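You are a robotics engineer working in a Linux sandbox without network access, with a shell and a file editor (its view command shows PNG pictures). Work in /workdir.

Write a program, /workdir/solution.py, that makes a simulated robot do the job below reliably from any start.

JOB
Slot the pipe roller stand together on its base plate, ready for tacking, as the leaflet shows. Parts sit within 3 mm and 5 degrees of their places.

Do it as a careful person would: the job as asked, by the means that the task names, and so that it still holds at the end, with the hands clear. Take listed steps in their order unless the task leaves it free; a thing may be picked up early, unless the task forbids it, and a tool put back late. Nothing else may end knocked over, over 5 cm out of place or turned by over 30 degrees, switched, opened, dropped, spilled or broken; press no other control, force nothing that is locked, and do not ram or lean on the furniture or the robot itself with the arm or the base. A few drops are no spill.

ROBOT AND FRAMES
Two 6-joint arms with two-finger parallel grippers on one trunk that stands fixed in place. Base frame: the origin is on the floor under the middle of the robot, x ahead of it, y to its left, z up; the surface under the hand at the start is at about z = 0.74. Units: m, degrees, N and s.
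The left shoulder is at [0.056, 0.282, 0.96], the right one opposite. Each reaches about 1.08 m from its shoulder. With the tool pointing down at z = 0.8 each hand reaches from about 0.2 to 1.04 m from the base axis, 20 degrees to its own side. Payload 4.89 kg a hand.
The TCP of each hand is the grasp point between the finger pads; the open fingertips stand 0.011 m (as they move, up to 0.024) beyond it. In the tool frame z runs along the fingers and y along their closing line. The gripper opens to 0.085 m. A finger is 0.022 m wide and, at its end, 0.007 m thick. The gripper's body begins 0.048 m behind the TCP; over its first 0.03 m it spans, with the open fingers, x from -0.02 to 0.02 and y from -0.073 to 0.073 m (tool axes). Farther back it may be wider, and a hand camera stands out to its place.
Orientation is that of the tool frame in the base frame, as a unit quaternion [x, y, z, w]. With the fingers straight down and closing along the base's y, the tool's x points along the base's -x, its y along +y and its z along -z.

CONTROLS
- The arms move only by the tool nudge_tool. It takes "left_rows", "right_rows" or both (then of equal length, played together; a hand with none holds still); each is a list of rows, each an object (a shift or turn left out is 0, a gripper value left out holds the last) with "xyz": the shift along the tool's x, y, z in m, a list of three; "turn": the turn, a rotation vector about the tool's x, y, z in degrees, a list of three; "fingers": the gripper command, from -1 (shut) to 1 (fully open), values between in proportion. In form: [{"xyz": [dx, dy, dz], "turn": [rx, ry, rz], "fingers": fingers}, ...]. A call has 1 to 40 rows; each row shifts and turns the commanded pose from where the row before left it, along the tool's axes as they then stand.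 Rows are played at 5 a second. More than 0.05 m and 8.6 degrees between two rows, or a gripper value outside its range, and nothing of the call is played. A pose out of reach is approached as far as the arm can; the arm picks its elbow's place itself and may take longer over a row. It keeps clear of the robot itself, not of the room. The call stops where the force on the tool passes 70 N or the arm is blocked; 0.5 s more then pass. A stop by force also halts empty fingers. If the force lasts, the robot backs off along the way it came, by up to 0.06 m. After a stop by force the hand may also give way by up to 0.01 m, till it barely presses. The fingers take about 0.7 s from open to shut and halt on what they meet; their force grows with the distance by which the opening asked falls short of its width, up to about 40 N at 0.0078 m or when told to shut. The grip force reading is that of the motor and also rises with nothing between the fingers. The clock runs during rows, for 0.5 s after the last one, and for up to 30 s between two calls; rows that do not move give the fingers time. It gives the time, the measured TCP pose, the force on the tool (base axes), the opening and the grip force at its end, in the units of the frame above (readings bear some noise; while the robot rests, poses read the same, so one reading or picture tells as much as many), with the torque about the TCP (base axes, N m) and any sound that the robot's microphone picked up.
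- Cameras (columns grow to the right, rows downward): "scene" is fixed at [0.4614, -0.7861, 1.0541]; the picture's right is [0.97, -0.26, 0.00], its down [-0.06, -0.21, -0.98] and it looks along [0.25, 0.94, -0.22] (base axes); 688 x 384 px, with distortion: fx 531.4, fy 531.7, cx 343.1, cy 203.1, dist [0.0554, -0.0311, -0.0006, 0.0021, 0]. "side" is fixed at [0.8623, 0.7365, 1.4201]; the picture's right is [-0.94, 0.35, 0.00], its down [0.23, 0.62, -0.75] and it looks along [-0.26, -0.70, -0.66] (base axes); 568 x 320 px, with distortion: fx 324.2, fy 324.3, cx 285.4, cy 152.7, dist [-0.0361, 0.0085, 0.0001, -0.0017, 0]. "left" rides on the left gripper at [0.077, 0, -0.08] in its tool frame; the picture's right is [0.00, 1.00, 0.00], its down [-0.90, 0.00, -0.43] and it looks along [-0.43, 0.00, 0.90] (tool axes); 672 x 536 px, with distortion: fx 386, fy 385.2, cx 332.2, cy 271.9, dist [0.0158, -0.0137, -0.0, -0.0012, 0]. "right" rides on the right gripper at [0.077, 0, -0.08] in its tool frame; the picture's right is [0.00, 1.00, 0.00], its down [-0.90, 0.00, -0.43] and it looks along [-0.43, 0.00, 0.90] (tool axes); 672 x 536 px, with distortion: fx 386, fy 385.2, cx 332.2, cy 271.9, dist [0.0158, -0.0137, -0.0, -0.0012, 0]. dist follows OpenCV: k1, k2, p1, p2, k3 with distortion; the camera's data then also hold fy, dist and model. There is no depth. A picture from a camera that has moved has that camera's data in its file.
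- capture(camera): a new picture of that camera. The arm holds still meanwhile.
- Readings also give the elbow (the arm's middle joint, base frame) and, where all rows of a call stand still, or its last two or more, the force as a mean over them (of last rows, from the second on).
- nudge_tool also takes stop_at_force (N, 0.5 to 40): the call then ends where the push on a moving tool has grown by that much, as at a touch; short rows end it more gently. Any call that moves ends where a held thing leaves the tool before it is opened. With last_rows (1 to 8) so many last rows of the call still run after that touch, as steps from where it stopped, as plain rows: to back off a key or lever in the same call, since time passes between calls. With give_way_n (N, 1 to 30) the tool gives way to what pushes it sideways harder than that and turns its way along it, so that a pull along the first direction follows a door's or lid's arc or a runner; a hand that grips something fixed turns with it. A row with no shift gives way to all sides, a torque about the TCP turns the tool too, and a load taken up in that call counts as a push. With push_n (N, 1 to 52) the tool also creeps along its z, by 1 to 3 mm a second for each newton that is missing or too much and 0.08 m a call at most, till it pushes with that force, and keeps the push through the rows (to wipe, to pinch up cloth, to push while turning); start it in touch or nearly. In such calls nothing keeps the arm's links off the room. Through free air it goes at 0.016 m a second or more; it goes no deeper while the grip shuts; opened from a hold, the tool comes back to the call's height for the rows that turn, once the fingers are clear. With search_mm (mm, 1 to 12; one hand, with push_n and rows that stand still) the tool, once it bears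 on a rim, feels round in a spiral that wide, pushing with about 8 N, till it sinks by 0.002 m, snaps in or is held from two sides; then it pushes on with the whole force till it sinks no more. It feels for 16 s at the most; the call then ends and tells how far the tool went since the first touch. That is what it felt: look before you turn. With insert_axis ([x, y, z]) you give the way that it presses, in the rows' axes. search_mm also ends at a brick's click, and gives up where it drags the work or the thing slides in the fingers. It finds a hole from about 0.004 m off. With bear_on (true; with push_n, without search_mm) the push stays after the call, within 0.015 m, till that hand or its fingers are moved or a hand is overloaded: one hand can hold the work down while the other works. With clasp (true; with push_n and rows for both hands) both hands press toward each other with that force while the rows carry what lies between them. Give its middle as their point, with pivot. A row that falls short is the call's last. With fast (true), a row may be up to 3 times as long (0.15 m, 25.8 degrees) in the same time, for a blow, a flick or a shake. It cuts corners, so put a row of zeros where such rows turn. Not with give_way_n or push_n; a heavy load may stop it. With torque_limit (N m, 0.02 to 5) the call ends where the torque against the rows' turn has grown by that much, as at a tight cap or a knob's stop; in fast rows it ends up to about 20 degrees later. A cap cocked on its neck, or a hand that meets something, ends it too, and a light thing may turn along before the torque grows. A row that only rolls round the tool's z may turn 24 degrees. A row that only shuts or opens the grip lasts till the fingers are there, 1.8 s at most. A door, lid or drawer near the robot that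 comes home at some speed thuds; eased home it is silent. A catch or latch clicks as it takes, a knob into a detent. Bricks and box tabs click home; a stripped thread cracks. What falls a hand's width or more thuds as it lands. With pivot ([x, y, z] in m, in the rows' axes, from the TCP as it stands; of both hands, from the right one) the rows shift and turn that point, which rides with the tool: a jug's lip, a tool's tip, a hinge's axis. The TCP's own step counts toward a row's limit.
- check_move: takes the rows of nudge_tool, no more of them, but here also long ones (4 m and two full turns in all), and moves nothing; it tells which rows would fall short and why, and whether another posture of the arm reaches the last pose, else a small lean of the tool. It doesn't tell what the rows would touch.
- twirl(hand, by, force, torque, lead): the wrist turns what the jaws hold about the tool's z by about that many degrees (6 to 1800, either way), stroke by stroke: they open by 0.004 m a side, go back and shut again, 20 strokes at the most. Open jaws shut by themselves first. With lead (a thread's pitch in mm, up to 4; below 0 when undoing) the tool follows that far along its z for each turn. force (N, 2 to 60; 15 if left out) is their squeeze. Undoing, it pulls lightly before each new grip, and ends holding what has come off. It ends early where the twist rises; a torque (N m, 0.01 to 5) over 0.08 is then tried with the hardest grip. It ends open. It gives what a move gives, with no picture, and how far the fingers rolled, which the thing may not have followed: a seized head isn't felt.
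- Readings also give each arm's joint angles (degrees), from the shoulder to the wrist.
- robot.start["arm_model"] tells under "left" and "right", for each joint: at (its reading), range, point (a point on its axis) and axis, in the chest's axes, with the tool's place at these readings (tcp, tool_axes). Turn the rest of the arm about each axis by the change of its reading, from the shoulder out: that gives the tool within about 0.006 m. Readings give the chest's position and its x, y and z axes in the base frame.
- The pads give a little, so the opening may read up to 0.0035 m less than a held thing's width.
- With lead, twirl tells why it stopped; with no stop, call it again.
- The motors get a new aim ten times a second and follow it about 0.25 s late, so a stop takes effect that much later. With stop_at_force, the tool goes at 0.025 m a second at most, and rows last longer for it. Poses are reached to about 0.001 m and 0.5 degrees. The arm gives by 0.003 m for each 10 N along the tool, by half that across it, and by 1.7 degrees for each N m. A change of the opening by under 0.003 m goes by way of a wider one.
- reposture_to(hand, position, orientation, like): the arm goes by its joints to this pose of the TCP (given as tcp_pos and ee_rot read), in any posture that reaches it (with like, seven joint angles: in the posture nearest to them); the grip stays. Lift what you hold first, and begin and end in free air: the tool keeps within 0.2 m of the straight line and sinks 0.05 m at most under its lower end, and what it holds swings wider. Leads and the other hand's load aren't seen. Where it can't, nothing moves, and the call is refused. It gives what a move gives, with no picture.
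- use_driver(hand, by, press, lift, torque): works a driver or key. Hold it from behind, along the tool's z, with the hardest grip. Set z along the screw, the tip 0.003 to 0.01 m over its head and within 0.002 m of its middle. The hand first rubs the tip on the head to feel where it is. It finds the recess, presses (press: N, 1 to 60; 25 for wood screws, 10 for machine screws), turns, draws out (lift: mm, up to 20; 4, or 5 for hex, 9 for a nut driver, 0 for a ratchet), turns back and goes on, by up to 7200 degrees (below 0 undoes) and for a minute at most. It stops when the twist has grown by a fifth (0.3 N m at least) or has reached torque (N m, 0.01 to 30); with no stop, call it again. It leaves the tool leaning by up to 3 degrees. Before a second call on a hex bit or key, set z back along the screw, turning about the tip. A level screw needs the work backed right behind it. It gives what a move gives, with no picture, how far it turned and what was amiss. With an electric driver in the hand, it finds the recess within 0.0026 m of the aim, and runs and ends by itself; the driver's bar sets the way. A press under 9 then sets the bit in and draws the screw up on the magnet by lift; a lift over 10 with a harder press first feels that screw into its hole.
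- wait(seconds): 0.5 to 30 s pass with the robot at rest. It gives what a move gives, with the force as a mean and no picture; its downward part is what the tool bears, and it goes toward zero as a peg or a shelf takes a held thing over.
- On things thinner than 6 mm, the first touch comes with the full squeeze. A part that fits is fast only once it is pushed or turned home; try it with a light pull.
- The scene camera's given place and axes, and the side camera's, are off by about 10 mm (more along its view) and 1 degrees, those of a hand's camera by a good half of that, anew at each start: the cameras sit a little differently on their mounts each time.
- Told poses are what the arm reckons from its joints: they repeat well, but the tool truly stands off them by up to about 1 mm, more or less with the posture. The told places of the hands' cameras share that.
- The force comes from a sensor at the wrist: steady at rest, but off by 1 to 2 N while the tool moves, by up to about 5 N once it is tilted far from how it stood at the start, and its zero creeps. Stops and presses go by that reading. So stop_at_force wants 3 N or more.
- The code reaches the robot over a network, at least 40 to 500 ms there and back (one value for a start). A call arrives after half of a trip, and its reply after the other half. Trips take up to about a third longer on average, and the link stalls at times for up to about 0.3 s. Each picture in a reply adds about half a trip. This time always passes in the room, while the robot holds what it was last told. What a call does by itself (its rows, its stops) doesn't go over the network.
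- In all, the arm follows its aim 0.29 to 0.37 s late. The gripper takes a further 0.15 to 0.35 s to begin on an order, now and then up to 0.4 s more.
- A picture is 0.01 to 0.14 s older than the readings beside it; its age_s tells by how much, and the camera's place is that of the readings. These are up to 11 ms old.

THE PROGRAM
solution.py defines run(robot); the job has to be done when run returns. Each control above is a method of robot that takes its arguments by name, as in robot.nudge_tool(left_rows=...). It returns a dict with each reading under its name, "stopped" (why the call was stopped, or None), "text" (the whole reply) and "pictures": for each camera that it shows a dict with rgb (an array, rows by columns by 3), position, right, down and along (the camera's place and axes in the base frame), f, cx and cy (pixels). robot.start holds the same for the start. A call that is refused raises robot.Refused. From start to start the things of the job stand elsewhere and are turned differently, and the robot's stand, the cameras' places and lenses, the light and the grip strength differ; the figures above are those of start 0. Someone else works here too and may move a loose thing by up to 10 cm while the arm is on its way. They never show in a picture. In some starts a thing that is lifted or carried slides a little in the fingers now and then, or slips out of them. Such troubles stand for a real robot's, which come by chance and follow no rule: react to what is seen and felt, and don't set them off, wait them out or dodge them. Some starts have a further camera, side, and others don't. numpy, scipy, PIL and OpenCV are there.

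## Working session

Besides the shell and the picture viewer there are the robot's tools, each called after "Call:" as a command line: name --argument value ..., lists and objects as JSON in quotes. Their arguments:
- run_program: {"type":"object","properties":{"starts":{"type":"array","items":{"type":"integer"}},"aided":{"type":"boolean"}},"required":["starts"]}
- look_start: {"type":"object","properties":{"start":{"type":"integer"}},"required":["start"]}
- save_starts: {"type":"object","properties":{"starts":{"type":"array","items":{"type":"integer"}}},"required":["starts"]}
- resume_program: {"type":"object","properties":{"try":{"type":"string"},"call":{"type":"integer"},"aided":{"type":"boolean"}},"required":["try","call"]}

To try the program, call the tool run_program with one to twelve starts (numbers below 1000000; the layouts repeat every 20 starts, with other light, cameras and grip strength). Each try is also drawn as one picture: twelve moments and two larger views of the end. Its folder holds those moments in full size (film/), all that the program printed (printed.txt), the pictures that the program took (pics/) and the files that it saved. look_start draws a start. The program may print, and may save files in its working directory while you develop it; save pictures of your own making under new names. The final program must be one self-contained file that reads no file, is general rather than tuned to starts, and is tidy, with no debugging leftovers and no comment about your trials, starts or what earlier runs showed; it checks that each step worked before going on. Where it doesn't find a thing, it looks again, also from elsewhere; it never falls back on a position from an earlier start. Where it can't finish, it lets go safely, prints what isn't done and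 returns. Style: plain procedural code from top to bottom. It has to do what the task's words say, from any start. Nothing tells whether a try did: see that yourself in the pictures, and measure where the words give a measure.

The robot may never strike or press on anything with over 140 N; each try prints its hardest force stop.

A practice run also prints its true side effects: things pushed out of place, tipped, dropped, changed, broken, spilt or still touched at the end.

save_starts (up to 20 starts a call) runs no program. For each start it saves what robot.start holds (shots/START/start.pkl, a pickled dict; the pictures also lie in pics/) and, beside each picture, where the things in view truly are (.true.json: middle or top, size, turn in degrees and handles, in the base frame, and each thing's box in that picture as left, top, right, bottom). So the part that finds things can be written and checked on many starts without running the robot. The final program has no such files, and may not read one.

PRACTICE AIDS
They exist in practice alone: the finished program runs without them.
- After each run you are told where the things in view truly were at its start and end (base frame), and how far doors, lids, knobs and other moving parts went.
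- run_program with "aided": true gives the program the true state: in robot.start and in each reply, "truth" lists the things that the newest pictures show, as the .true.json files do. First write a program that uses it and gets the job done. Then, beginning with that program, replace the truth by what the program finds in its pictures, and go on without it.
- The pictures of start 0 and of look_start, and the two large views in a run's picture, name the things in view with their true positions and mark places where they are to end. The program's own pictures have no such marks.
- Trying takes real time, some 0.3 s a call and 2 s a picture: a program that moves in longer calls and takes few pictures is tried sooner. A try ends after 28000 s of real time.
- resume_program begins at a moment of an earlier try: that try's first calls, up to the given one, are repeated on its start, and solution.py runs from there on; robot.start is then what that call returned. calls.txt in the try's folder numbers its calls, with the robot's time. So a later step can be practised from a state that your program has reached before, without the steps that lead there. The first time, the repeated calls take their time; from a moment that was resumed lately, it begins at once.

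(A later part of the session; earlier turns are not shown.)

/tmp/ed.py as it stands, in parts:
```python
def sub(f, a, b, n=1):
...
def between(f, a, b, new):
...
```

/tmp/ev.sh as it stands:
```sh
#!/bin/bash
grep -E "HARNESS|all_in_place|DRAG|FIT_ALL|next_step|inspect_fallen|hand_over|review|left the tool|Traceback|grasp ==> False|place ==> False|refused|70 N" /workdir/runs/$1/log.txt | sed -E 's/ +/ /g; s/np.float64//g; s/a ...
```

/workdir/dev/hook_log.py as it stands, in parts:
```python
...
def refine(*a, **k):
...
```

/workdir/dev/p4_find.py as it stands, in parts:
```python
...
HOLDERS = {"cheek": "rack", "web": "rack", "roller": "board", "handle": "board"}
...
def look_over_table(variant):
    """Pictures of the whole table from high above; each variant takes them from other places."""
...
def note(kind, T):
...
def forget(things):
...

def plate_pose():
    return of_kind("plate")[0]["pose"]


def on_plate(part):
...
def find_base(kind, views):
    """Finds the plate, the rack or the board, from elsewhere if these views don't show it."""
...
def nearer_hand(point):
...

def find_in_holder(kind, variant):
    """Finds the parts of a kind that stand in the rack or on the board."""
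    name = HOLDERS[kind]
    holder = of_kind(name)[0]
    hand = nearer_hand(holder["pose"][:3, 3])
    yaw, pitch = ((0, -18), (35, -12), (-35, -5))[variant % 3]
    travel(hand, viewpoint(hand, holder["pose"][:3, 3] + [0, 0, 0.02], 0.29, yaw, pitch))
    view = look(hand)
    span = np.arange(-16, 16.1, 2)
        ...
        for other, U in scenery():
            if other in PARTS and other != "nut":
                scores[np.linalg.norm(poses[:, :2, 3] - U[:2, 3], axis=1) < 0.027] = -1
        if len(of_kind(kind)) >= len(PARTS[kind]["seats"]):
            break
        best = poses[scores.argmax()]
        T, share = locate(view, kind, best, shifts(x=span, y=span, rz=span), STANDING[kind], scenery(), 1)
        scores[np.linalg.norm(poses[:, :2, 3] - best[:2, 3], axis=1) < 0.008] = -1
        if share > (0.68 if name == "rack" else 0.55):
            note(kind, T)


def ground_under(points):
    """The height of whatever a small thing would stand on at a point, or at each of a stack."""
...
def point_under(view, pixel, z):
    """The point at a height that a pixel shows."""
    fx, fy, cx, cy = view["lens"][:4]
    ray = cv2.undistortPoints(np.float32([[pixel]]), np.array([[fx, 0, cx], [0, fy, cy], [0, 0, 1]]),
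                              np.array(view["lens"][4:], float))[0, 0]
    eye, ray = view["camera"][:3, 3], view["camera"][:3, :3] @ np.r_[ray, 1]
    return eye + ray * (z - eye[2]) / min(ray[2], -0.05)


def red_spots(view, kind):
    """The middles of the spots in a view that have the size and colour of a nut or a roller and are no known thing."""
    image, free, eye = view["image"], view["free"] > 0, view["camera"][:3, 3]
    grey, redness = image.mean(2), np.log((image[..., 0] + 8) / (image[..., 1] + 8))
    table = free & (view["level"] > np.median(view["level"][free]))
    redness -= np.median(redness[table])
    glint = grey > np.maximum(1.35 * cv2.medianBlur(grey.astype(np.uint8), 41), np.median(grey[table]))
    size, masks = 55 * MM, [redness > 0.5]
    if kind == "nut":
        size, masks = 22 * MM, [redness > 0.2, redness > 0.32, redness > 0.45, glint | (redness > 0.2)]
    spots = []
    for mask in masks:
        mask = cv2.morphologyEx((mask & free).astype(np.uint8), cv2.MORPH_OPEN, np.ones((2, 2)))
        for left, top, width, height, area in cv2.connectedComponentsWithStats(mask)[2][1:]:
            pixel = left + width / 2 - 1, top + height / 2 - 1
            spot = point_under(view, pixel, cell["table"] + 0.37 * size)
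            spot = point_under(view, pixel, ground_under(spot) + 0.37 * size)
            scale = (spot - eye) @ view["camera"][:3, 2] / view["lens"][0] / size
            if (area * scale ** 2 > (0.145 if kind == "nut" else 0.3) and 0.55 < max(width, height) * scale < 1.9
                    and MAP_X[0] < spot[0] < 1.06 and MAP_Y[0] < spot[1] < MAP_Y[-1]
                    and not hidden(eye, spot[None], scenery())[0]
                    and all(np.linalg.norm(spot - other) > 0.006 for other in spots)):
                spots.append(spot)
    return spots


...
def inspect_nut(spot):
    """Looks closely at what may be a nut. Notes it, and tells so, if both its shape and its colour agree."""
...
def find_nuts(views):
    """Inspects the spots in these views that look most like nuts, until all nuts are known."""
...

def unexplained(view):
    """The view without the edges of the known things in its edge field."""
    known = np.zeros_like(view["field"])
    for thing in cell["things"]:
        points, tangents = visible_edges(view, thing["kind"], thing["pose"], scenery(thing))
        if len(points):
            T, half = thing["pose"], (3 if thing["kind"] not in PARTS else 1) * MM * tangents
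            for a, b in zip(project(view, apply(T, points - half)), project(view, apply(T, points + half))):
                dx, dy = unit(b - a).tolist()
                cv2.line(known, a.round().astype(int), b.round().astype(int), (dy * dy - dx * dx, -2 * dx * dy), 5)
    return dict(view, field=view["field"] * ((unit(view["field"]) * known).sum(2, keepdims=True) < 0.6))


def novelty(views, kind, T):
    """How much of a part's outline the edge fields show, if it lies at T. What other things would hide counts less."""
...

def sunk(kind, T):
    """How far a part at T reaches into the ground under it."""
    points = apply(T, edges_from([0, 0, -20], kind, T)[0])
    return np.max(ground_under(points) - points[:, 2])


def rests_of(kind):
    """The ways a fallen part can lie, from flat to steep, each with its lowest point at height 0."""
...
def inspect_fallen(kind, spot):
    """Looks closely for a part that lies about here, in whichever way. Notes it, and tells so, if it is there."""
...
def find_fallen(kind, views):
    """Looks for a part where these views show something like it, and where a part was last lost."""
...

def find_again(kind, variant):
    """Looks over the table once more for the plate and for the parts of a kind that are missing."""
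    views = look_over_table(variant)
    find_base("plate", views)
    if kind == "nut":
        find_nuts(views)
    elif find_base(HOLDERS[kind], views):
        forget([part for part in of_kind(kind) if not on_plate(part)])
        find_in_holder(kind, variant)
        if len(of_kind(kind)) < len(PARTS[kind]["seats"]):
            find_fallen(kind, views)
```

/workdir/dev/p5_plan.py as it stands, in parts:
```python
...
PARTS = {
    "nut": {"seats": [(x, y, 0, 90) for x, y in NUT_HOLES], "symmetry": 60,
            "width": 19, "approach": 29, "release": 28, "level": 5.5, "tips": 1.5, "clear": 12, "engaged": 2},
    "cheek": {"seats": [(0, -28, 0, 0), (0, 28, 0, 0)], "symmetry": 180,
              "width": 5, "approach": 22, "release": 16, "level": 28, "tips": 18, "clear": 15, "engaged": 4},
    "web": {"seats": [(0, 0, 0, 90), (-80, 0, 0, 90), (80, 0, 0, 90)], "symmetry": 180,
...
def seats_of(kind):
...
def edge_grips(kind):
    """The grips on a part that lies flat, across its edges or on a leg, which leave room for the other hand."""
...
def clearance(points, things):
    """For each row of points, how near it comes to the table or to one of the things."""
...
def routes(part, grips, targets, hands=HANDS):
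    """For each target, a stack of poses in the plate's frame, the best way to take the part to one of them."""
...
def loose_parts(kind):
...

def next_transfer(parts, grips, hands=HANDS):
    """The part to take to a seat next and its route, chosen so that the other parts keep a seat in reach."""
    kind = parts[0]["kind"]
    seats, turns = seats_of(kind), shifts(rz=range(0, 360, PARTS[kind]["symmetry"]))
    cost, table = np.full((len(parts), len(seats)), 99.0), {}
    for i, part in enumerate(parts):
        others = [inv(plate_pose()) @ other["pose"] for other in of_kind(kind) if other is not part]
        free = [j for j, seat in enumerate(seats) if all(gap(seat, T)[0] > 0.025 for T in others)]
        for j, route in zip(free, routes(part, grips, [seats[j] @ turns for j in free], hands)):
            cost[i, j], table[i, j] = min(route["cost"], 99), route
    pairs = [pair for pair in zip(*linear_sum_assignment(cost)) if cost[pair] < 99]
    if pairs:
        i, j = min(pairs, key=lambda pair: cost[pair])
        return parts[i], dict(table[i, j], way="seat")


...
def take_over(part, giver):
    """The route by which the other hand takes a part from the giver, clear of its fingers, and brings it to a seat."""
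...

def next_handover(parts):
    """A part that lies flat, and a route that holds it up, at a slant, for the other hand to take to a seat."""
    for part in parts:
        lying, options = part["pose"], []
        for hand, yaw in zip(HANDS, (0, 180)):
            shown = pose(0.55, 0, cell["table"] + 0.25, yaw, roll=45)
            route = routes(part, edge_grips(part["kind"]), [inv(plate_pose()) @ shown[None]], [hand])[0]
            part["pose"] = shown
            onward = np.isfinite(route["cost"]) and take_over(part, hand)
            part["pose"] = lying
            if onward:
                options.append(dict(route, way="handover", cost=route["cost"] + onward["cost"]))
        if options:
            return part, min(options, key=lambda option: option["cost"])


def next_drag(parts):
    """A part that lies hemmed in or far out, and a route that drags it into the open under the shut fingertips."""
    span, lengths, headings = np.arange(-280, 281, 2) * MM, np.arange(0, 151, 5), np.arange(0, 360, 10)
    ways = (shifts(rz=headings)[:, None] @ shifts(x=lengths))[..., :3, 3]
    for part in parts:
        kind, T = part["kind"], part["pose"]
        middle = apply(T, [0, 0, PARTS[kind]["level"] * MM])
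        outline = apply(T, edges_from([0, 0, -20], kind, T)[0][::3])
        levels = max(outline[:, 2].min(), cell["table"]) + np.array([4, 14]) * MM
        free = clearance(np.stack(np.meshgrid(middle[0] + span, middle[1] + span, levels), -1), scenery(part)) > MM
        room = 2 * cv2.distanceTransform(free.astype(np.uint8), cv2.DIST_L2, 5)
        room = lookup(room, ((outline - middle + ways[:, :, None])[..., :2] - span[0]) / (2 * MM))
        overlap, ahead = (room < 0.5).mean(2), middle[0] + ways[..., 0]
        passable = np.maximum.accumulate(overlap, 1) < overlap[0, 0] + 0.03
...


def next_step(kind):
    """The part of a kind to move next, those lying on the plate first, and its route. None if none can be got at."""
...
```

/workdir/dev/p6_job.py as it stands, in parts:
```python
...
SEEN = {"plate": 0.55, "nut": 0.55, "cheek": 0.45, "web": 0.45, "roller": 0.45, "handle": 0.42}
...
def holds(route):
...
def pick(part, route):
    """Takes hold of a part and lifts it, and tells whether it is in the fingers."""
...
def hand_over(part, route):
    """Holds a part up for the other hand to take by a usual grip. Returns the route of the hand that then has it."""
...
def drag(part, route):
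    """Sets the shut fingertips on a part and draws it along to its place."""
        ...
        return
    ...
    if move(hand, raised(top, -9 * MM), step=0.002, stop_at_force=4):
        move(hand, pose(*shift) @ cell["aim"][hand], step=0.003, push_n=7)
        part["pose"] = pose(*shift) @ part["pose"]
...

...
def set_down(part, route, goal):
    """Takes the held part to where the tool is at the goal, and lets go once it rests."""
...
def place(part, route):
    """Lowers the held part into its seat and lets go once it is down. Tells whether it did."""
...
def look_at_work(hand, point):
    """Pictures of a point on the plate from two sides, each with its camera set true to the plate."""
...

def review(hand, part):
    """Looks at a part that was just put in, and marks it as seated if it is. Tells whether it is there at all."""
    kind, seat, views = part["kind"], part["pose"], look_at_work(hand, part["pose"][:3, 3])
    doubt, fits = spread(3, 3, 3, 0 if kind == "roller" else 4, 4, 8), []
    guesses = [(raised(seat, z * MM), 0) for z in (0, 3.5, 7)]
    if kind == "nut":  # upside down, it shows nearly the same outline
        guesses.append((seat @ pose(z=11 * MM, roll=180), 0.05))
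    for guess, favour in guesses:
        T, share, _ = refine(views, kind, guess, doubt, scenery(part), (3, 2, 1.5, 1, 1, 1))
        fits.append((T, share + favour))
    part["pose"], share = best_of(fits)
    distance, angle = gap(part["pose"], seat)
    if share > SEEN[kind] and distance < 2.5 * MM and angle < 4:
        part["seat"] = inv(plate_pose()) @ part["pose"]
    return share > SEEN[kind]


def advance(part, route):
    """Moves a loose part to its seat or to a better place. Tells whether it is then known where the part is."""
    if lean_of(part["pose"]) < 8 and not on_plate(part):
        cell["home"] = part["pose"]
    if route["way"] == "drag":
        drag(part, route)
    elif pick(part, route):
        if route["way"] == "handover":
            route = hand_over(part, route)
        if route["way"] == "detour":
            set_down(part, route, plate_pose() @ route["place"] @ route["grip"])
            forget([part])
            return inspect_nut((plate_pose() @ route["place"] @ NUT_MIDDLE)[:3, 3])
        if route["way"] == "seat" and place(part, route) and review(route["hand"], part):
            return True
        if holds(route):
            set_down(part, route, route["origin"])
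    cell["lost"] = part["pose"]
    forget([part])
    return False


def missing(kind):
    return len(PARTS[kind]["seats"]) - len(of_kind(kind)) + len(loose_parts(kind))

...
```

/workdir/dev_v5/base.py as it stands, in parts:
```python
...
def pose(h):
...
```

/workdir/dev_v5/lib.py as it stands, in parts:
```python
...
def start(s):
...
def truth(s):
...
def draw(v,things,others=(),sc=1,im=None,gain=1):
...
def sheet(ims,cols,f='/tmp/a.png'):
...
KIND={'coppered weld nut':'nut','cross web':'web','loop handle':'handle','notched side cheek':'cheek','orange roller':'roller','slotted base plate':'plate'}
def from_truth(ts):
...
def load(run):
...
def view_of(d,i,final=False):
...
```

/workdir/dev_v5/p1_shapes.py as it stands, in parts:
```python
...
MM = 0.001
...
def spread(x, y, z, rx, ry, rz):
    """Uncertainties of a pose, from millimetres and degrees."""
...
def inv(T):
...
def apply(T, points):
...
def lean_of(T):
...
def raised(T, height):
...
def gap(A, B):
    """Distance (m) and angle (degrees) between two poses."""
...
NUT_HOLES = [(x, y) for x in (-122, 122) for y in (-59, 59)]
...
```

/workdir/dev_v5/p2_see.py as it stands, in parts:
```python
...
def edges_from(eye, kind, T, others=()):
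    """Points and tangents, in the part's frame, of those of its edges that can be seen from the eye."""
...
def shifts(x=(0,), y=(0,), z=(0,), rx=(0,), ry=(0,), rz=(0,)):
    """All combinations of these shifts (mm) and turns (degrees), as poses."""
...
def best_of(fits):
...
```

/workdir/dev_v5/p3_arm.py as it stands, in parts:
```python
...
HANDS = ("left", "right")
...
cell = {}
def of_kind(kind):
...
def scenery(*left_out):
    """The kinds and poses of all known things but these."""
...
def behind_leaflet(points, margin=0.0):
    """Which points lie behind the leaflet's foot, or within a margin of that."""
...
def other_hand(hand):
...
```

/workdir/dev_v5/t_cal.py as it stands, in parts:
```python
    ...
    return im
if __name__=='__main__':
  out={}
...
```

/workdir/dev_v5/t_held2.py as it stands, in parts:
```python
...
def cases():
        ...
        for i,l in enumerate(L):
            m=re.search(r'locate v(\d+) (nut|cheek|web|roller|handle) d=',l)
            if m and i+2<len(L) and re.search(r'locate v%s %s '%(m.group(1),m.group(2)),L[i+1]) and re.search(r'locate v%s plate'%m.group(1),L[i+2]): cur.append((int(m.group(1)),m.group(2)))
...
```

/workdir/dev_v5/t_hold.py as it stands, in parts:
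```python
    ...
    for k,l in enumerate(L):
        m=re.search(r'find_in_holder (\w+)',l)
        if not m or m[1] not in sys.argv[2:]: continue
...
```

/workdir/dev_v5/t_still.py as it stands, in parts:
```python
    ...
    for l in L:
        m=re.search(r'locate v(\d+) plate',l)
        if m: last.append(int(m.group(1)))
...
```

```bash
cd /workdir; /tmp/ev.sh 018_start426 170; echo; /tmp/ev.sh 018_start441 170 | tail -42
```

```text
 214 seat nut at [419 130 744. ] lean 0 right cost 1 tool lean 0/0
 242 #98 right {} p [676 57. 909] F [-0, -0, -0] w 0 stopped in row 13 (right hand): the held thing left the tool
 246 place ==> False
 299 seat nut at [648 67 752. ] lean 0 left cost 1 tool lean 0/0
 352 review ==> True seated nut
 352 seat nut at [714 -5 744. ] lean 0 left cost 1 tool lean 0/0
 403 review ==> True seated nut
 403 seat nut at [ 460 -233 744. ] lean 0 left cost 1 tool lean 0/0
 456 review ==> True seated nut
 456 seat nut at [ 548 -358 744. ] lean 0 right cost 1 tool lean 0/0
 510 review ==> True seated nut
 510 seat cheek at [652 450 756] lean 0 left cost 0 tool lean 0/0
 540 #226 left {} p [639 176 875] F [-0, -0, 0] w 0 stopped in row 6 (left hand): the held thing left the tool
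 543 place ==> False
 670 insp cheek v81 spot [639 176] ==> False best 0 
 717 insp cheek v84 spot [340 81] ==> False best 0 
 765 insp cheek v87 spot [ 341 -163] ==> False best 0 
 765 seat cheek at [694 450 756] lean 0 left cost -0 tool lean 0/0
 850 review ==> True seated cheek
 850 none
 912 insp cheek v102 spot [639 176] ==> False best 0 
 959 insp cheek v105 spot [341 436] ==> False best 0 
1006 insp cheek v108 spot [340 588] ==> False best 0 
1006 none
1099 insp cheek v118 spot [639 176] ==> False best 0 
1146 insp cheek v121 spot [340 269] ==> False best 0 
1193 insp cheek v124 spot [903 672] ==> False best 0 
1193 none
1349 insp cheek v146 spot [639 176] ==> False best 0 
1397 insp cheek v149 spot [ 341 -121] ==> False best 0 
1446 insp cheek v152 spot [340 82] ==> False best 0 
1446 none
1537 insp cheek v162 spot [639 176] ==> False best 0 
1584 insp cheek v165 spot [340 421] ==> False best 0 
1631 insp cheek v168 spot [340 523] ==> False best 0 

 335 review ==> True seated nut
 335 seat nut at [ 824 -448 744. ] lean 0 right cost 1 tool lean 0/0
 385 review ==> True seated nut
 385 seat nut at [931 -91 744. ] lean 0 right cost 5 tool lean 30/30
 434 review ==> True seated nut
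 434 detour nut at [ 910 -378 744. ] lean 0 right cost 1 tool lean 9/9
 504 seat nut at [805 62 751] lean 0 left cost 2 tool lean 10/10
 553 review ==> True seated nut
 553 seat cheek at [893 349 756] lean 0 left cost 0 tool lean 0/0
 603 review ==> True seated cheek
 603 seat cheek at [851 349 756] lean 0 left cost -0 tool lean 0/0
 654 review ==> True seated cheek
 654 seat web at [809 349 756] lean 0 left cost -0 tool lean 0/0
 675 #291 left {} p [808 263 909] F [0, 0, -0] w 0 stopped in row 10 (left hand): the held thing left the tool
 677 place ==> False
 742 insp web v82 spot [808 263] ==> True (([817, 314, 767, 78, 52, 52]), (90.40485115661097)) best 0 
 742 seat web at [725 350 756] lean 0 left cost -0 tool lean 0/0
 817 review ==> True seated web
 817 seat web at [767 350 756] lean 0 left cost -0 tool lean 0/0
 872 review ==> True seated web
 872 drag web at [817 314 767] lean 90 left cost 14 tool lean 0/0
 927 seat web at [724 350 756] lean 0 left cost 0 tool lean 0/0
 947 grasp ==> False
1011 insp web v111 spot [725 350] ==> True (([815, 314, 767 , 78, 52 , 53]), (89.97155333246262)) best 0 
1011 drag web at [815 314 767 ] lean 90 left cost 14 tool lean 0/0
1071 seat web at [724 337 756] lean 2 left cost 0 tool lean 2/0
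1090 grasp ==> False
1125 none
1189 insp web v137 spot [719 337] ==> True (([815, 315, 768, 78, 53, 53]), (90.25963136641963)) best 0 
1189 drag web at [815 315 768] lean 90 left cost 14 tool lean 0/0
1249 seat web at [724 332 756] lean 2 left cost 0 tool lean 2/0
1268 grasp ==> False
1303 seat web at [724 346 756] lean 0 left cost 0 tool lean 0/0
1323 grasp ==> False
1385 insp web v164 spot [725 346] ==> True (([815, 315, 767, 78, 53 , 53]), (90.28265750931538)) best 0 
1385 drag web at [815 315 767] lean 90 left cost 14 tool lean 0/0
1446 seat web at [724 332 756] lean 2 left cost 0 tool lean 2/0
1465 grasp ==> False
1501 seat web at [724 356 756] lean 0 left cost 0 tool lean 0/0
1521 grasp ==> False
1585 insp web v191 spot [725 356] ==> True (([815, 315, 767, 78, 53, 53]), (90.41444735628565)) best 0 
1585 drag web at [815 315 767] lean 90 left cost 14 tool lean 0/0
```

```bash
cd /workdir; grep -n -A32 "872.. next_step" runs/018_start441/log.txt | cut -c1-240; grep -n "inspect_fallen" runs/018_start426/log.txt | cut -c1-140 | head -5; cd dev; cat > /tmp/v.py <<'E'
import sys; sys.path.insert(0,'/workdir/dev')
from lib import *
start(0); d=load(sys.argv[1]); ims=[]
for i in map(int,sys.argv[2:]):
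    v=view_of(d,i); ims.append(draw(v,[t for t in scenery() if t[0] in PARTS]))
sheet(ims,2)
E
python /tmp/v.py 018_start441 82 83 84 85
```

```text
332: 872.4 next_step drag web at [817.53 314.48 767.02] lean 90 -> [ 76.91 249.38] lean 90 left cost 14.7 tool lean 0/0 grip [  0.  26.  28.  57.  85. -86.] w0 [0.8s]
333- 872.4   #361 left {} p [684.1  -9.9 922.2] F [0.6, 0.4, 0.0] w 0.0 
334- 881.5 locate v95 web d=[-0.02  0.57  0.12 -0.37  0.2   0.27] share 0.85 [0.1s]
335- 884.0   #366 left {'stop_at_force': 4} p [843.4 304.4 794.7] F [0.1, 0.5, 1.0] w 0.0 stopped in row 14 (left hand): TOUCH
336- 887.3   #367 left {'push_n': 7} p [821.9 312.7 794.6] F [4.7, -1.6, 7.3] w 0.0 
337- 887.3       []
338- 892.5 advance ==> False [0.2s]
339- 917.4 locate v97 plate d=[-0.67 -2.94 -0.37 -0.11 -0.05 -0.79] share 0.95 [0.1s]
340- 917.4 locate v98 plate d=[-0.66  0.66 -0.1  -0.01 -0.05  1.79] share 0.93 [0.1s]
341- 917.4 locate v101 plate d=[ 0.04 -4.38  1.16  0.27  0.15 -0.28] share 0.41 [0.1s]
342- 917.4 find_flat plate [802.88  62.01 747.63  -0.1   -0.06  19.21] 0.95 [0.8s]
343- 917.4 locate v97 rack d=[ 0.58  1.13  1.77  0.42 -0.04 -0.26] share 0.86 [0.2s]
344- 917.4 locate v97 rack d=[  0.62 -16.28   1.61   0.45  -0.05  -0.27] share 0.86 [0.2s]
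345- 917.4 locate v97 rack d=[ 0.64 10.29  0.63  0.49 -0.05 -0.28] share 0.58 [0.2s]
346- 917.4 locate v97 rack d=[ 0.49 -0.23  0.43  0.54 -0.08 -0.31] share 0.60 [0.2s]
347- 917.4 locate v97 rack d=[18.03  1.08  1.84  0.4  -0.01 -0.24] share 0.86 [0.2s]
348- 917.4 locate v98 rack d=[-0.06  0.34  1.29  0.55  0.   -0.11] share 0.55 [0.2s]
349- 917.4 find_flat rack [811.08 349.47 751.84   0.3   -0.33 -90.24] 0.86 [1.6s]
350- 927.8 locate v102 rack d=[-0.84 -0.16  0.04  0.    0.   -0.05] share 0.66 [0.2s]
351- 927.8 locate v102 web d=[ 1.75 -1.08  0.01 -0.09  0.    0.03] share 0.82 [0.0s]
352- 927.8 find_in_holder web [[802.8, 62.6, 747.8, -70.5], [727.4, 35.8, 747.7, -70.9], [724.8, 350.5, 756.5, -90.3]] [0.4s]
353- 927.8 next_step seat web at [724.85 350.49 756.55] lean 0 -> [80.  0.] lean 0 left cost 0.7 tool lean 0/0 grip [  0.   0.  40.   0. 180.   0.] w5 [0.2s]
354- 927.8   #386 left {} p [790.3 361.  974.7] F [-0.2, 0.0, -0.3] w 0.022 
355- 937.5 locate v103 web d=[ 0.01  1.19 -0.    0.93 -0.01  0.14] share 0.86 [0.1s]
356- 939.8   #391 left {'stop_at_force': 7} p [725.8 350.2 796.9] F [0.3, 0.2, 0.4] w 0.022 
357- 942.5   #392 left {} p [725.8 350.2 796.9] F [0.0, 0.2, 0.3] w 0.0 
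358- 943.9   #393 left {} p [725.8 350.2 796.9] F [0.2, 0.4, 0.5] w 0.022 
359- 947.8 grasp ==> False [0.2s]
360- 947.8 pick ==> False [0.2s]
361- 947.8 advance ==> False [0.2s]
362- 973.9 locate v105 plate d=[ 0.03 -0.89  0.34  0.05 -0.01 -0.75] share 0.92 [0.1s]
363- 973.9 locate v109 plate d=[14.26 -5.07  2.85  0.09 -0.22 -0.03] share 0.38 [0.1s]
364- 973.9 locate v105 plate d=[-18.1    0.37   0.27   0.03  -0.02  -0.75] share 0.92 [0.1s]
250: 670.2 inspect_fallen cheek v81 spot [639.2  176.54] ==> False  best 0.44 truth [] [128.2s]
251: 717.0 inspect_fallen cheek v84 spot [340.92  81.91] ==> False  best 0.44 truth [] [117.7s]
252: 765.7 inspect_fallen cheek v87 spot [ 341.1  -163.81] ==> False  best 0.40 truth [] [116.1s]
297: 912.4 inspect_fallen cheek v102 spot [639.2  176.54] ==> False  best 0.35 truth [] [121.5s]
298: 959.2 inspect_fallen cheek v105 spot [341.06 436.72] ==> False  best 0.39 truth [] [117.5s]
```

View /tmp/a.png

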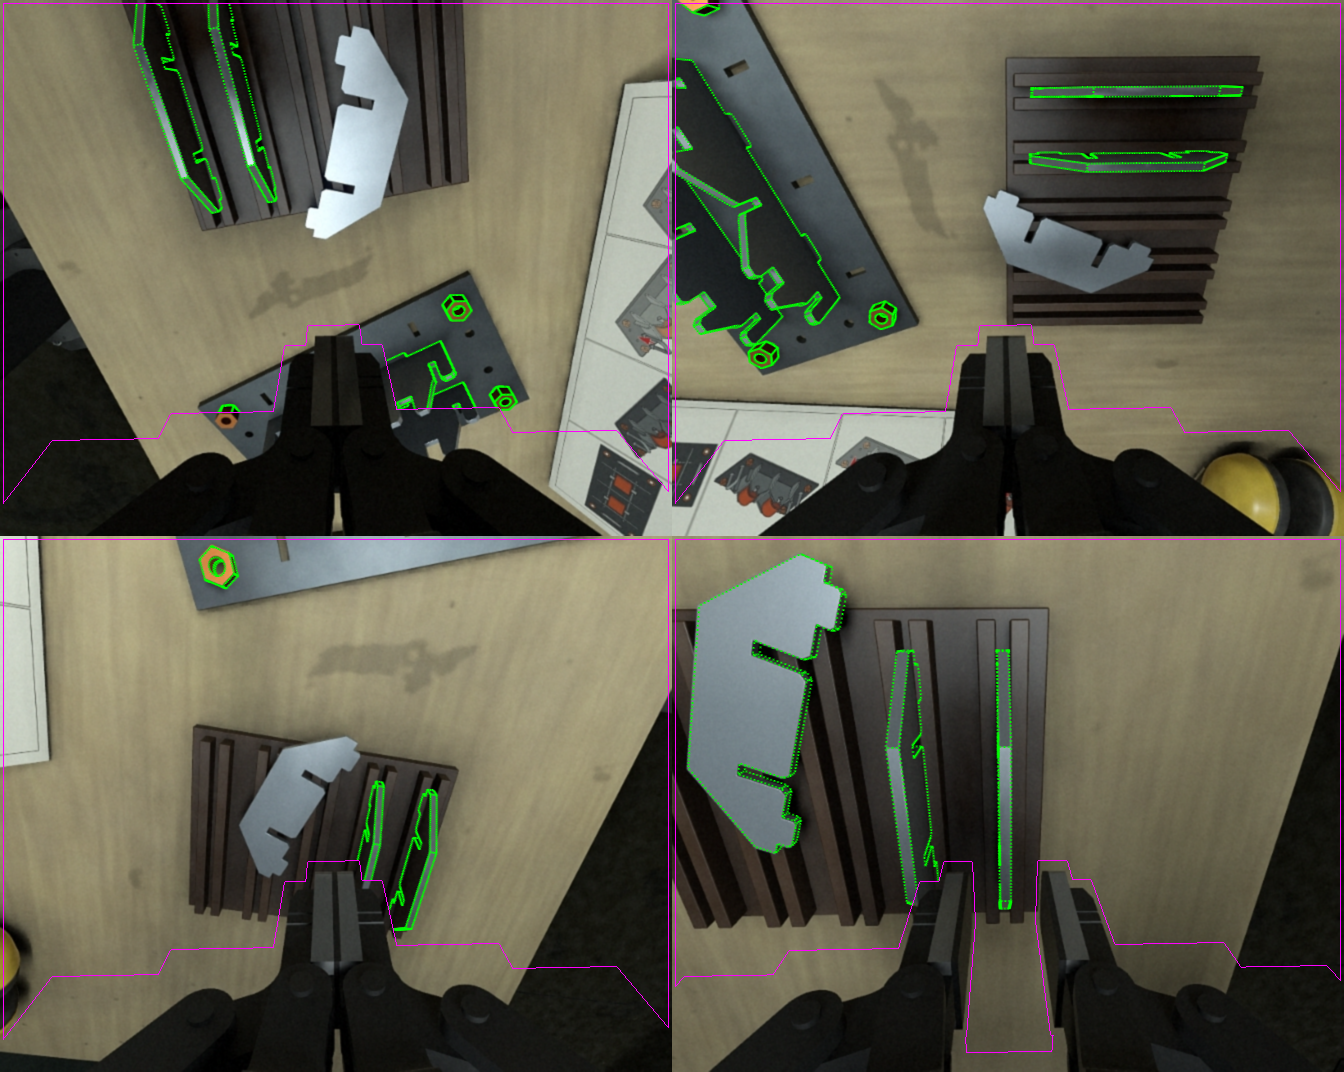

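```bash
cd /workdir/dev; sed -i 's/MAP_X\[0\] < spot\[0\] < 1.06 and/MAP_X[0] < spot[0] < MAP_X[-1] and/' p4_find.py
cat > /tmp/th.py <<'E'
import sys; sys.path.insert(0,'/workdir/dev')
from lib import *
import re
start(1); d=load('018_start441'); view_of(d,95); part=loose_parts('web')[0]
for hand,yaw in zip(HANDS,(0,180)):
    shown=pose(0.55, 0, cell["table"] + 0.25, yaw, roll=45); r=routes(part, edge_grips('web'), [inv(plate_pose()) @ shown[None]], [hand])[0]
    lying=part['pose']; part['pose']=shown; q=take_over(part,hand); part['pose']=lying; print(hand,r['cost'],q and q['cost'])
# novelty of holder finds
res={}
for f in sorted(glob.glob('/workdir/runs/01[578]_*/log.txt')):
    run=f.split('/')[-2]; L=open(f).read().split('\n'); d=None; s=int(run[-3:])%20
    tr=[t for t in truth(s) if KIND.get(t['name']) in('web','cheek','roller','handle')]
    for i,l in enumerate(L):
        m=re.search(r'find_in_holder (\w+)',l)
        if not m: continue
        kind=m.group(1); v=re.search(r'locate v(\d+)',L[i-1])
        d=d or load(run); j=int(v.group(1)); view=view_of(d,j); fits=d['views'][j]['fits']
        if fits[0][3]>.4: of_kind(HOLDERS[kind])[0]['pose']=fits[0][2]
        for k,_,T,share in fits[1:]:
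            if share>(0.68 if HOLDERS[kind]=='rack' else .55):
                n=novelty([unexplained(view)],kind,T); first=float(l.split()[0])<300 and j<32
                res.setdefault((kind,first),[]).append((round(n,2),round(share,2),run[:3]+run[-3:],j,(T[:2,3]*1000).round().tolist()))
                note(kind,T)
for (kind,first),r in sorted(res.items()):
    r.sort(); print(kind,'first' if first else 'later',len(r),np.percentile([x[0] for x in r],[0,5,50,100]))
    if not first: print('   ',r[:22])
E
python /tmp/th.py | sed 's/np.float64//g; s/np.float32//g'
```

```text
left 8.603576998793638 None
right inf 1.083126404689924
cheek later 10 [0.4  0.41 0.46 0.5 ]
    [((0.4), 0.79, '018414', 62, [753.0, 301.0]), ((0.42), 0.75, '015300', 97, [793.0, 350.0]), ((0.43), 0.84, '015302', 61, [844.0, 400.0]), ((0.44), 0.84, '015319', 91, [894.0, 349.0]), ((0.46), 0.79, '015316', 83, [745.0, 301.0]), ((0.46), 0.8, '015309', 49, [794.0, 301.0]), ((0.48), 0.79, '018414', 62, [794.0, 300.0]), ((0.48), 0.81, '018426', 80, [694.0, 450.0]), ((0.49), 0.86, '015313', 49, [845.0, 350.0]), ((0.5), 0.8, '015316', 94, [744.0, 301.0])]
cheek first 60 [0.4  0.45 0.52 0.56]
handle first 60 [0.44 0.47 0.51 0.58]
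roller first 60 [0.66 0.68 0.7  0.72]
web later 26 [0.03 0.05 0.32 0.61]
    [((0.03), 0.98, '017406', 129, [525.0, 448.0]), ((0.05), 0.81, '018441', 201, [724.0, 333.0]), ((0.05), 0.82, '018441', 121, [725.0, 338.0]), ((0.05), 0.82, '018441', 147, [724.0, 333.0]), ((0.05), 0.83, '018441', 174, [724.0, 332.0]), ((0.06), 0.84, '018441', 155, [724.0, 347.0]), ((0.07), 0.71, '017405', 124, [674.0, 307.0]), ((0.07), 0.82, '018441', 102, [725.0, 350.0]), ((0.08), 0.83, '017406', 180, [524.0, 459.0]), ((0.09), 0.82, '018441', 182, [724.0, 357.0]), ((0.11), 0.82, '018441', 129, [724.0, 348.0]), ((0.31), 0.89, '017406', 105, [525.0, 450.0]), ((0.31), 0.9, '018412', 86, [576.0, 449.0]), ((0.32), 0.86, '017401', 72, [726.0, 350.0]), ((0.34), 0.91, '018441', 81, [726.0, 350.0]), ((0.38), 0.85, '017405', 99, [718.0, 299.0]), ((0.39), 0.86, '017405', 146, [718.0, 310.0]), ((0.4), 0.89, '017401', 72, [768.0, 350.0]), ((0.4), 0.89, '017406', 143, [525.0, 449.0]), ((0.4), 0.94, '018412', 86, [618.0, 451.0]), ((0.41), 0.89, '017406', 105, [567.0, 450.0]), ((0.43), 0.96, '018441', 81, [768.0, 350.0])]
web first 90 [0.39 0.4  0.53 0.67]
```

```bash
cd /workdir/dev; cat > /tmp/te.py <<'E'
import sys; sys.path.insert(0,'/workdir/dev')
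from lib import *
import re
start(1); res={}
for f in sorted(glob.glob('/workdir/runs/01[78]_*/log.txt'))[::2]:
    run=f.split('/')[-2]; d=load(run); L=open(f).read().split('\n')
    for i,l in enumerate(L):
        m=re.search(r'review ==> True seated (\w+)',l)
        if not m: continue
        kind=m.group(1); vs=[int(re.search(r'locate v(\d+) plate',x).group(1)) for x in L[i-2:i]]; views=[]
        for j in vs:
            v=view_of(d,j); f=d['views'][j]['fits'][-1]; v['camera']=plate_pose()@inv(f[2])@v['camera']; views.append(v)
        c=[p for p in of_kind(kind) if 'seat' not in p and any(gap(p['pose'],plate_pose()@s)[0]<.001 for s in seats_of(kind))]
        if not c: continue
        part=c[0]; W=(3,2,1.5,1,1,1)
        def test(k,T,others,uv):
            doubt=spread(3,3,3,0 if k=='roller' else 4,4,8)
            U,s=best_of([refine(views,k,raised(T,z*MM),doubt,others,W)[:2] for z in (0,3.5,7)])
            return s,novelty(uv,k,U)
        forget([part]); res.setdefault((kind,'full'),[]).append(test(kind,part['pose'],scenery(),[unexplained(v) for v in views])); cell['things'].append(part)
        order=list(PARTS); todo=kind if len([p for p in of_kind(kind) if 'seat' in p])+1<len(PARTS[kind]['seats']) else order[min(order.index(kind)+1,4)]
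        uv=[unexplained(v) for v in views]
        for s in seats_of(todo):
            T=plate_pose()@s
            if all(gap(T,p['pose'])[0]>.02 for p in of_kind(todo)) and gap(T,part['pose'])[0]<.17: res.setdefault((todo,'empty'),[]).append(test(todo,T,scenery(),uv))
for k,r in sorted(res.items()): r=np.array(r); print(k,len(r),'share',np.percentile(r[:,0],[0,5,50,95,100]),'novelty',np.percentile(r[:,1],[0,5,50,95,100]))
E
python /tmp/te.py; python - <<'E'
import glob,json
seen=set()
for f in glob.glob('/workdir/shots/*/pics/*.true.json'):
    for t in json.load(open(f))['things']:
        if not any(k in t['name'] for k in('nut','web','cheek','orange roller','handle','plate','leaflet')): seen.add((t['name'],tuple(t['centre'][:2])))
print(sorted(seen))
E
```

```text
('cheek', 'empty') 36 share [0.07 0.08 0.15 0.19 0.21] novelty [-0.02 -0.02 -0.    0.01  0.01]
('cheek', 'full') 24 share [0.74 0.76 0.83 0.88 0.9 ] novelty [0.38 0.4  0.48 0.53 0.55]
('handle', 'empty') 11 share [0.12 0.12 0.17 0.25 0.27] novelty [-0.03 -0.03  0.01  0.04  0.04]
('handle', 'full') 22 share [0.64 0.69 0.76 0.81 0.84] novelty [0.47 0.5  0.54 0.6  0.6 ]
('nut', 'empty') 24 share [0.2  0.22 0.32 0.36 0.38] novelty [0.01 0.01 0.03 0.06 0.06]
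('nut', 'full') 49 share [0.81 0.88 0.91 0.94 0.95] novelty [0.46 0.54 0.57 0.61 0.63]
('roller', 'empty') 33 share [0.22 0.23 0.31 0.36 0.41] novelty [-0.02 -0.01  0.02  0.05  0.06]
('roller', 'full') 22 share [0.69 0.72 0.78 0.86 0.87] novelty [0.39 0.4  0.46 0.51 0.53]
('web', 'empty') 72 share [0.2  0.21 0.31 0.41 0.51] novelty [-0.08 -0.06 -0.01  0.01  0.02]
('web', 'full') 35 share [0.89 0.9  0.94 0.96 0.97] novelty [0.41 0.45 0.49 0.53 0.54]
[('ear defenders', (1.11, 0.53)), ('folding rule', (1.04, -0.46))]
```

```bash
cd /workdir/dev; python - <<'E'
import sys,re; sys.path.insert(0,'/tmp')
from ed import *
# --- move unexplained/novelty ahead of find_in_holder
s=open('p4_find.py').read()
i=s.index('def unexplained'); j=s.index('def sunk'); block=s[i:j]; s=s[:i]+s[j:]
k=s.index('def find_in_holder'); s=s[:k]+block+s[k:]
i=s.index('\n\ndef find_again'); s=s[:i]
open('p4_find.py','w').write(s)
sub('p4_find.py','''        if share > (0.68 if name == "rack" else 0.55):
''','''        if share > (0.68 if name == "rack" else 0.55) and novelty([unexplained(view)], kind, T) > 0.2:
''')
sub('p5_plan.py','''def next_transfer(parts''','''def free_seats(kind, part=None):
    """The numbers of the seats of a kind that no part takes up, leaving one part aside."""
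    taken = [inv(plate_pose()) @ other["pose"] for other in of_kind(kind) if other is not part]
    return [j for j, seat in enumerate(seats_of(kind)) if all(gap(seat, T)[0] > 0.025 for T in taken)]


def next_transfer(parts''')
sub('p5_plan.py','''        others = [inv(plate_pose()) @ other["pose"] for other in of_kind(kind) if other is not part]
        free = [j for j, seat in enumerate(seats) if all(gap(seat, T)[0] > 0.025 for T in others)]
''','''        free = free_seats(kind, part)
''')
between('p5_plan.py','def next_handover','def next_drag','''def open_places(part):
    """The poses, in the plate's frame, in which a part lies flat on a free spot of the table that both hands reach."""
    kind = part["kind"]
    flat = pose(y=PARTS[kind]["level"] * MM, z=cell["table"] + 2 * MM) @ rests_of(kind)[0]
    places = shifts(x=range(450, 631, 60), y=range(-180, 181, 60), rz=range(0, 360, 45)) @ flat
    outline = 1.15 * edges_from([0, -20, 0], kind, np.eye(4))[0][::5]
    room = clearance(np.array([apply(raised(T, 8 * MM), outline) for T in places]), scenery(part))
    return inv(plate_pose()) @ places[room >= min(room.max(), 8 * MM)]


def next_handover(parts):
    """A part that lies flat, and a route that holds it up, at a slant, for the other hand to take to a seat.

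    If the hand that reaches the seat is the only one to reach the part, the route lays it down for the other.
    """
    for part in parts:
        lying, grips, options = part["pose"], edge_grips(part["kind"]), [{"cost": np.inf}]
        for giver, yaw in zip(HANDS, (0, 180)):
            part["pose"] = shown = pose(0.55, 0, cell["table"] + 0.25, yaw, roll=45)
            onward = take_over(part, giver)
            part["pose"] = lying
            if onward:
                route = routes(part, grips, [inv(plate_pose()) @ shown[None]], [giver])[0]
                options.append(dict(route, way="handover", cost=route["cost"] + onward["cost"]))
            if onward and np.isinf(route["cost"]):
                route = routes(part, grips, [open_places(part)], [other_hand(giver)])[0]
                options.append(dict(route, way="detour", cost=route["cost"] + 100))
        route = min(options, key=lambda option: option["cost"])
        if np.isfinite(route["cost"]):
            return part, route


''')
between('p6_job.py','def review','def missing','''def review(hand, part):
    """Looks at a part that should be in a seat. Marks it as seated if so, or forgets it. Tells whether it is there."""
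    kind, seat, views = part["kind"], part["pose"], look_at_work(hand, part["pose"][:3, 3])
    forget([part])
    doubt, fits = spread(3, 3, 3, 0 if kind == "roller" else 4, 4, 8), []
    guesses = [(raised(seat, z * MM), 0) for z in (0, 3.5, 7)]
    if kind == "nut":  # upside down, it shows nearly the same outline
        guesses.append((seat @ pose(z=11 * MM, roll=180), 0.05))
    for guess, favour in guesses:
        T, share, _ = refine(views, kind, guess, doubt, scenery(), (3, 2, 1.5, 1, 1, 1))
        fits.append((T, share + favour))
    T, share = best_of(fits)
    if share < SEEN[kind] or novelty([unexplained(view) for view in views], kind, T) < 0.2:
        return False
    part["pose"] = T
    cell["things"].append(part)
    distance, angle = gap(T, seat)
    if distance < 2.5 * MM and angle < 4:
        part["seat"] = inv(plate_pose()) @ T
    return True


def advance(part, route):
    """Moves a loose part to its seat or to a better place. Tells whether it is then known where the part is."""
    if lean_of(part["pose"]) < 8 and not on_plate(part):
        cell["home"] = part["pose"]
    if route["way"] == "drag":
        drag(part, route)
    elif pick(part, route):
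        if route["way"] == "handover":
            route = hand_over(part, route)
        if route["way"] == "detour":
            set_down(part, route, plate_pose() @ route["place"] @ route["grip"])
        elif route["way"] == "seat" and place(part, route) and review(route["hand"], part):
            return True
        elif holds(route):
            set_down(part, route, route["origin"])
    cell["lost"] = part["pose"]
    forget([part])
    middle = apply(part["pose"], [0, 0, route["level"] * MM])
    return route["way"] in ("detour", "drag") and (inspect_nut(middle) if part["kind"] == "nut" else
                                                  inspect_fallen(part["kind"], middle[:2]))


def unknown(kind):
    return len(PARTS[kind]["seats"]) - len(of_kind(kind))


def find_again(kind, variant):
    """Looks once more for the plate, and for the parts of a kind: in their holder, in their seats and anywhere."""
    views = look_over_table(variant)
    find_base("plate", views)
    if kind == "nut":
        find_nuts(views)
    elif find_base(HOLDERS[kind], views):
        forget([part for part in of_kind(kind) if not on_plate(part)])
        find_in_holder(kind, variant)
        for j in free_seats(kind):
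            if unknown(kind):
                note(kind, plate_pose() @ seats_of(kind)[j])
                review(nearer_hand(plate_pose()[:3, 3]), cell["things"][-1])
        if unknown(kind):
            find_fallen(kind, views)


''')
sub('p6_job.py','''    return len(PARTS[kind]["seats"]) - len(of_kind(kind)) + len(loose_parts(kind))''','''    return unknown(kind) + len(loose_parts(kind))''')
sub('p6_job.py','step=0.003, push_n=7)','step=0.003, push_n=7 if part["kind"] == "nut" else 18)')
E
grep -n "len(of_kind(kind))\|len(of_kind(\"nut\"))" p*.py; cat hook_drop.py hook_edge.py
```

```text
p4_find.py:231:        if len(of_kind(kind)) >= len(PARTS[kind]["seats"]):
p4_find.py:343:        if share > 0.4 and len(of_kind("nut")) < len(NUT_HOLES) and all(gap(T, U)[0] > 0.016 for U in done):
p6_job.py:228:    return len(PARTS[kind]["seats"]) - len(of_kind(kind))

# ================= practice harness: lets parts go on the way, to exercise the recovery
_drops = {'cheek': 1, 'web': 1, 'roller': 1, 'handle': 1}
_pick = pick
def pick(part, route):
    kind, hand = part['kind'], route['hand']
    if not _drops.get(kind) or on_plate(part) or lean_of(part["pose"])>8: return _pick(part, route)
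    rng = _L.setdefault('rng', np.random.default_rng(int(abs(cell['mount']['left'][0, 3]) * 1e9)))
    _drops[kind] -= 1
    if not grasp(part, route): return False
    if rng.random() < 0.35:
        move(hand, raised(cell['aim'][hand], rng.uniform(0.03, 0.07)), step=0.012)
    else:
        move(hand, raised(cell['aim'][hand], HOVER), step=0.012)
        A, B = at_height(cell['aim'][hand], cell['table'] + 0.17), at_height(plate_pose() @ route['place'] @ route['grip'], cell['table'] + 0.17)
        cross(hand, A @ from_vector(to_vector(inv(A) @ B) * rng.uniform(0, 1)))
    _log('HARNESS lets go of', kind, 'at', tool(hand)[:3, 3] * 1000)
    set_fingers(hand, (route['width'] + 8) * MM); set_fingers(hand, 0)
    part['pose'] = tool(hand) @ inv(route['grip'])
    return False
_fit_all = fit_all
def fit_all(kind):
    if kind != 'nut':
        _fit_all(kind); _log('FIT_ALL', kind, 'missing', missing(kind))
    return True

# ================= practice harness: lays nuts on their sides against edges, to exercise the recovery
_pick = pick
def _lay(part):
    rng = _L.setdefault('rng', np.random.default_rng(int(abs(cell['mount']['left'][0, 3]) * 1e9)))
    g = usual_grips('nut', (-40, 40))
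    for _ in range(4000):
        T = pose(rng.uniform(.55, .88), rng.uniform(-.42, .3), cell['table'] + .0105, rng.uniform(0, 360), 90) @ inv(NUT_MIDDLE)
        P = apply(T, np.vstack([x['points'] for x in SHAPES['nut']])); P = P[P[:, 2] > cell['table'] + .005]
        if not .0005 < clearance(P[None], scenery(part))[0] < .0045: continue
        r = routes(part, g, [(inv(plate_pose()) @ raised(T, .008))[None]])[0]
        if np.isfinite(r['cost']): break
    else: return False
    r['way'] = 'detour'
    if not pick(part, r): return False
    goal = plate_pose() @ r['place'] @ r['grip']
    travel(r['hand'], raised(goal, .07)); move(r['hand'], goal, step=.01); let_go(r)
    _log('HARNESS lays nut at', T[:3, 3] * 1000); forget([part])
    return inspect_nut((T @ NUT_MIDDLE)[:3, 3])
_drag = drag
def drag(part, route):
    a = part['pose'] @ NUT_MIDDLE; _drag(part, route)
    look(route['hand']); _log('DRAG', a[:3, 3] * 1000, '->', (part['pose'] @ NUT_MIDDLE)[:3, 3] * 1000, 'truth', [(t['centre'], t['yaw'], t['tilt']) for t in _L['truth'] or [] if part['kind'] in t['name'] and np.linalg.norm(t['centre'][:2] - a[:2, 3]) < .17])
_fit_all = fit_all
def fit_all(kind):
    if kind != 'nut': return True
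    for k in range(3):
        c = [p for p in loose_parts('nut') if lean_of(p['pose']) < 8 and p['pose'][0, 3] < .9]
        if c and _lay(c[-1]):
            s = next_drag(of_kind('nut')[-1:]); _log('HARNESS forces', _route(s))
            if s: advance(*s); find_again('nut', k)
        else: find_again('nut', k)
    _fit_all(kind); _log('FIT_ALL', kind, 'missing', missing(kind))
    return True
```

```bash
cd /workdir/dev; python - <<'E'
import sys,re; sys.path.insert(0,'/tmp')
from ed import *
sub('p6_job.py','''def unknown(kind):
    return len(PARTS[kind]["seats"]) - len(of_kind(kind))


''','')
sub('p4_find.py','''def plate_pose():''','''def unknown(kind):
    """How many parts of a kind are yet to be found."""
    return len(PARTS[kind]["seats"]) - len(of_kind(kind))


def plate_pose():''')
sub('p4_find.py','''        if len(of_kind(kind)) >= len(PARTS[kind]["seats"]):''','''        if not unknown(kind):''')
sub('p4_find.py','''len(of_kind("nut")) < len(NUT_HOLES) and''','''unknown("nut") and''')
E
cat > t_flat.py <<'E'
from lib import *
import sys
def chain(part):
    out=[]
    for _ in range(4):
        step=next_step(part['kind'])
        if not step: return out+['NONE']
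        r=step[1]; out.append('%s%s%.0f'%(r['way'][:2],r['hand'][0].upper(),r['cost']))
        if r['way'] in('handover','seat'): return out
        part['pose']=plate_pose()@r['place']
        if r['way']=='detour': part['pose']=raised(part['pose'],-.002); out[-1]+='@%d,%d'%tuple(part['pose'][:2,3]*1000)
    return out+['LOOP']
if __name__=='__main__':
  for s in map(int,sys.argv[1:]):
    rng=np.random.default_rng(s+100)
    start(s); base=from_truth(truth(s)); line=f'{s}:'; t0=time.time()
    for kind in ('cheek','web','web','handle'):
      for rep in range(len(PARTS[kind]['seats'])):
        cell['things']=[dict(t) for t in base]
        for k in PARTS:
            for j,(p,seat) in enumerate(zip(of_kind(k),seats_of(k))):
                if k!=kind or j!=rep: p['seat']=seat; p['pose']=plate_pose()@seat
            if k==kind: break
        part=loose_parts(kind)[0]; home=part['pose'][:2,3]; seat=(plate_pose()@seats_of(kind)[rep])[:2,3]
        for _ in range(999):
            c=home+(seat-home)*rng.uniform(0,1)+rng.normal(0,.05,2)
            T=pose(*c,.74,rng.uniform(0,360))@pose(y=.028)@rests_of(kind)[0]; P=apply(T,edges_from([0,0,20],kind,np.eye(4))[0])
            g=ground_under(np.r_[c,0]); g+=.012*(abs(g-.75)<1e-4); T=raised(T,g-.74); P=P+[0,0,g-.74]
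            if clearance(P[None]+[0,0,.002],scenery(part))[0]>.0005 and not behind_leaflet(P).any(): break
        part['pose']=T; c0=(T[:3,3]*1000).round().astype(int).tolist(); o=chain(part)
        line+=' '+kind[0]+':'+'>'.join(o)+(str(c0) if o[-1] in('NONE','LOOP') else '')
    print(line,'%.0fs'%(time.time()-t0),flush=True)
E
cat > /tmp/th.py <<'E'
import sys; sys.path.insert(0,'/workdir/dev')
from t_flat import *
start(1); d=load('018_start441'); view_of(d,95); part=loose_parts('web')[0]; print(chain(part))
E
python /tmp/th.py; (OMP_NUM_THREADS=1 python t_flat.py 0 1 2 3 4 5 6 7 8 9 > /tmp/f0 & OMP_NUM_THREADS=1 python t_flat.py 10 11 12 13 14 15 16 17 18 19 > /tmp/f1; wait); cat /tmp/f0 /tmp/f1
```

```text
['deL116@510,-151', 'haR12']
0: c:haL17 c:haL16 w:haL11 w:haL11 w:haL12 w:haL11 w:haL11 w:haL12 h:haL9 h:haR9 12s
1: c:haR18 c:haL20 w:haR11 w:haL11 w:deL118@449,-151>haR12 w:haL11 w:haR11 w:deL118@450,-207>haR11 h:haR9 h:haR10 12s
2: c:haL17 c:haL19 w:haL7 w:deL118@450,-208>haR11 w:haL11 w:haL12 w:deL118@450,-152>haR11 w:haL14 h:haR9 h:haL9 12s
3: c:haR17 c:haL17 w:haL11 w:haL7 w:haL11 w:haL6 w:haL7 w:haL6 h:haR9 h:haL9 22s
4: c:haL17 c:haL17 w:haR6 w:haL10 w:haL10 w:haL10 w:haL11 w:haL11 h:haR9 h:haR9 15s
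5: c:haL17 c:haL17 w:haL11 w:haL12 w:haL11 w:haL7 w:haL12 w:haL11 h:haR9 h:haR9 13s
6: c:haL17 c:haL17 w:haR10 w:haL11 w:haL10 w:haL9 w:haL11 w:haL11 h:haR12 h:haL9 10s
7: c:haL17 c:drL15>NONE[599, 72, 750] w:haL11 w:haL11 w:haL11 w:haL7 w:haL11 w:haL11 h:haL9 h:haL9 16s
8: c:haL17 c:haL17 w:haL11 w:deL118@450,-151>haR11 w:haL11 w:haL11 w:deL118@449,-207>haR11 w:haR11 h:haR9 h:haL9 11s
9: c:haL17 c:haL14 w:haL7 w:haL11 w:haL11 w:haL11 w:haR11 w:haL11 h:haR9 h:haL9 19s
10: c:haL17 c:haL17 w:haL6 w:haL12 w:haL11 w:haL11 w:haL12 w:haL10 h:haR9 h:haL9 16s
11: c:haL18 c:drL15>haL17 w:haL12 w:haL11 w:deL118@450,-152>haR11 w:haL12 w:haL11 w:deL118@449,-208>haR11 h:haR9 h:haR9 23s
12: c:drL15>haL17 c:haL15 w:haL10 w:haL6 w:haL11 w:haL7 w:haL11 w:haL11 h:haL9 h:haR9 11s
13: c:drL15>haL17 c:haL17 w:haL11 w:haL11 w:haL10 w:haL7 w:haL11 w:haL11 h:haR9 h:haL9 16s
14: c:haL17 c:haL17 w:haL11 w:haL10 w:haL10 w:haL8 w:haL11 w:haL10 h:haR9 h:haL9 20s
15: c:haL18 c:drL15>haL17 w:haL11 w:haL11 w:deL118@450,-207>haR11 w:haL7 w:haL11 w:deL118@450,-207>haR11 h:haR9 h:haR9 18s
16: c:haR17 c:haL17 w:haL10 w:haR8 w:haL11 w:haL10 w:haL11 w:haL11 h:haL9 h:haL9 9s
17: c:drL15>haR17 c:haL17 w:haL6 w:haL11 w:haL10 w:haL7 w:haL10 w:haR10 h:haR9 h:haR9 14s
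18: c:haL17 c:haL17 w:haL10 w:haL7 w:haR11 w:haL10 w:haL11 w:haL10 h:haL9 h:haR9 17s
19: c:haL17 c:haL18 w:deL118@450,-207>haR11 w:haL11 w:deL118@449,-151>haR11 w:deL118@450,-207>haR11 w:haL11 w:deL118@449,-151>haR11 h:haR9 h:haR9 17s
```

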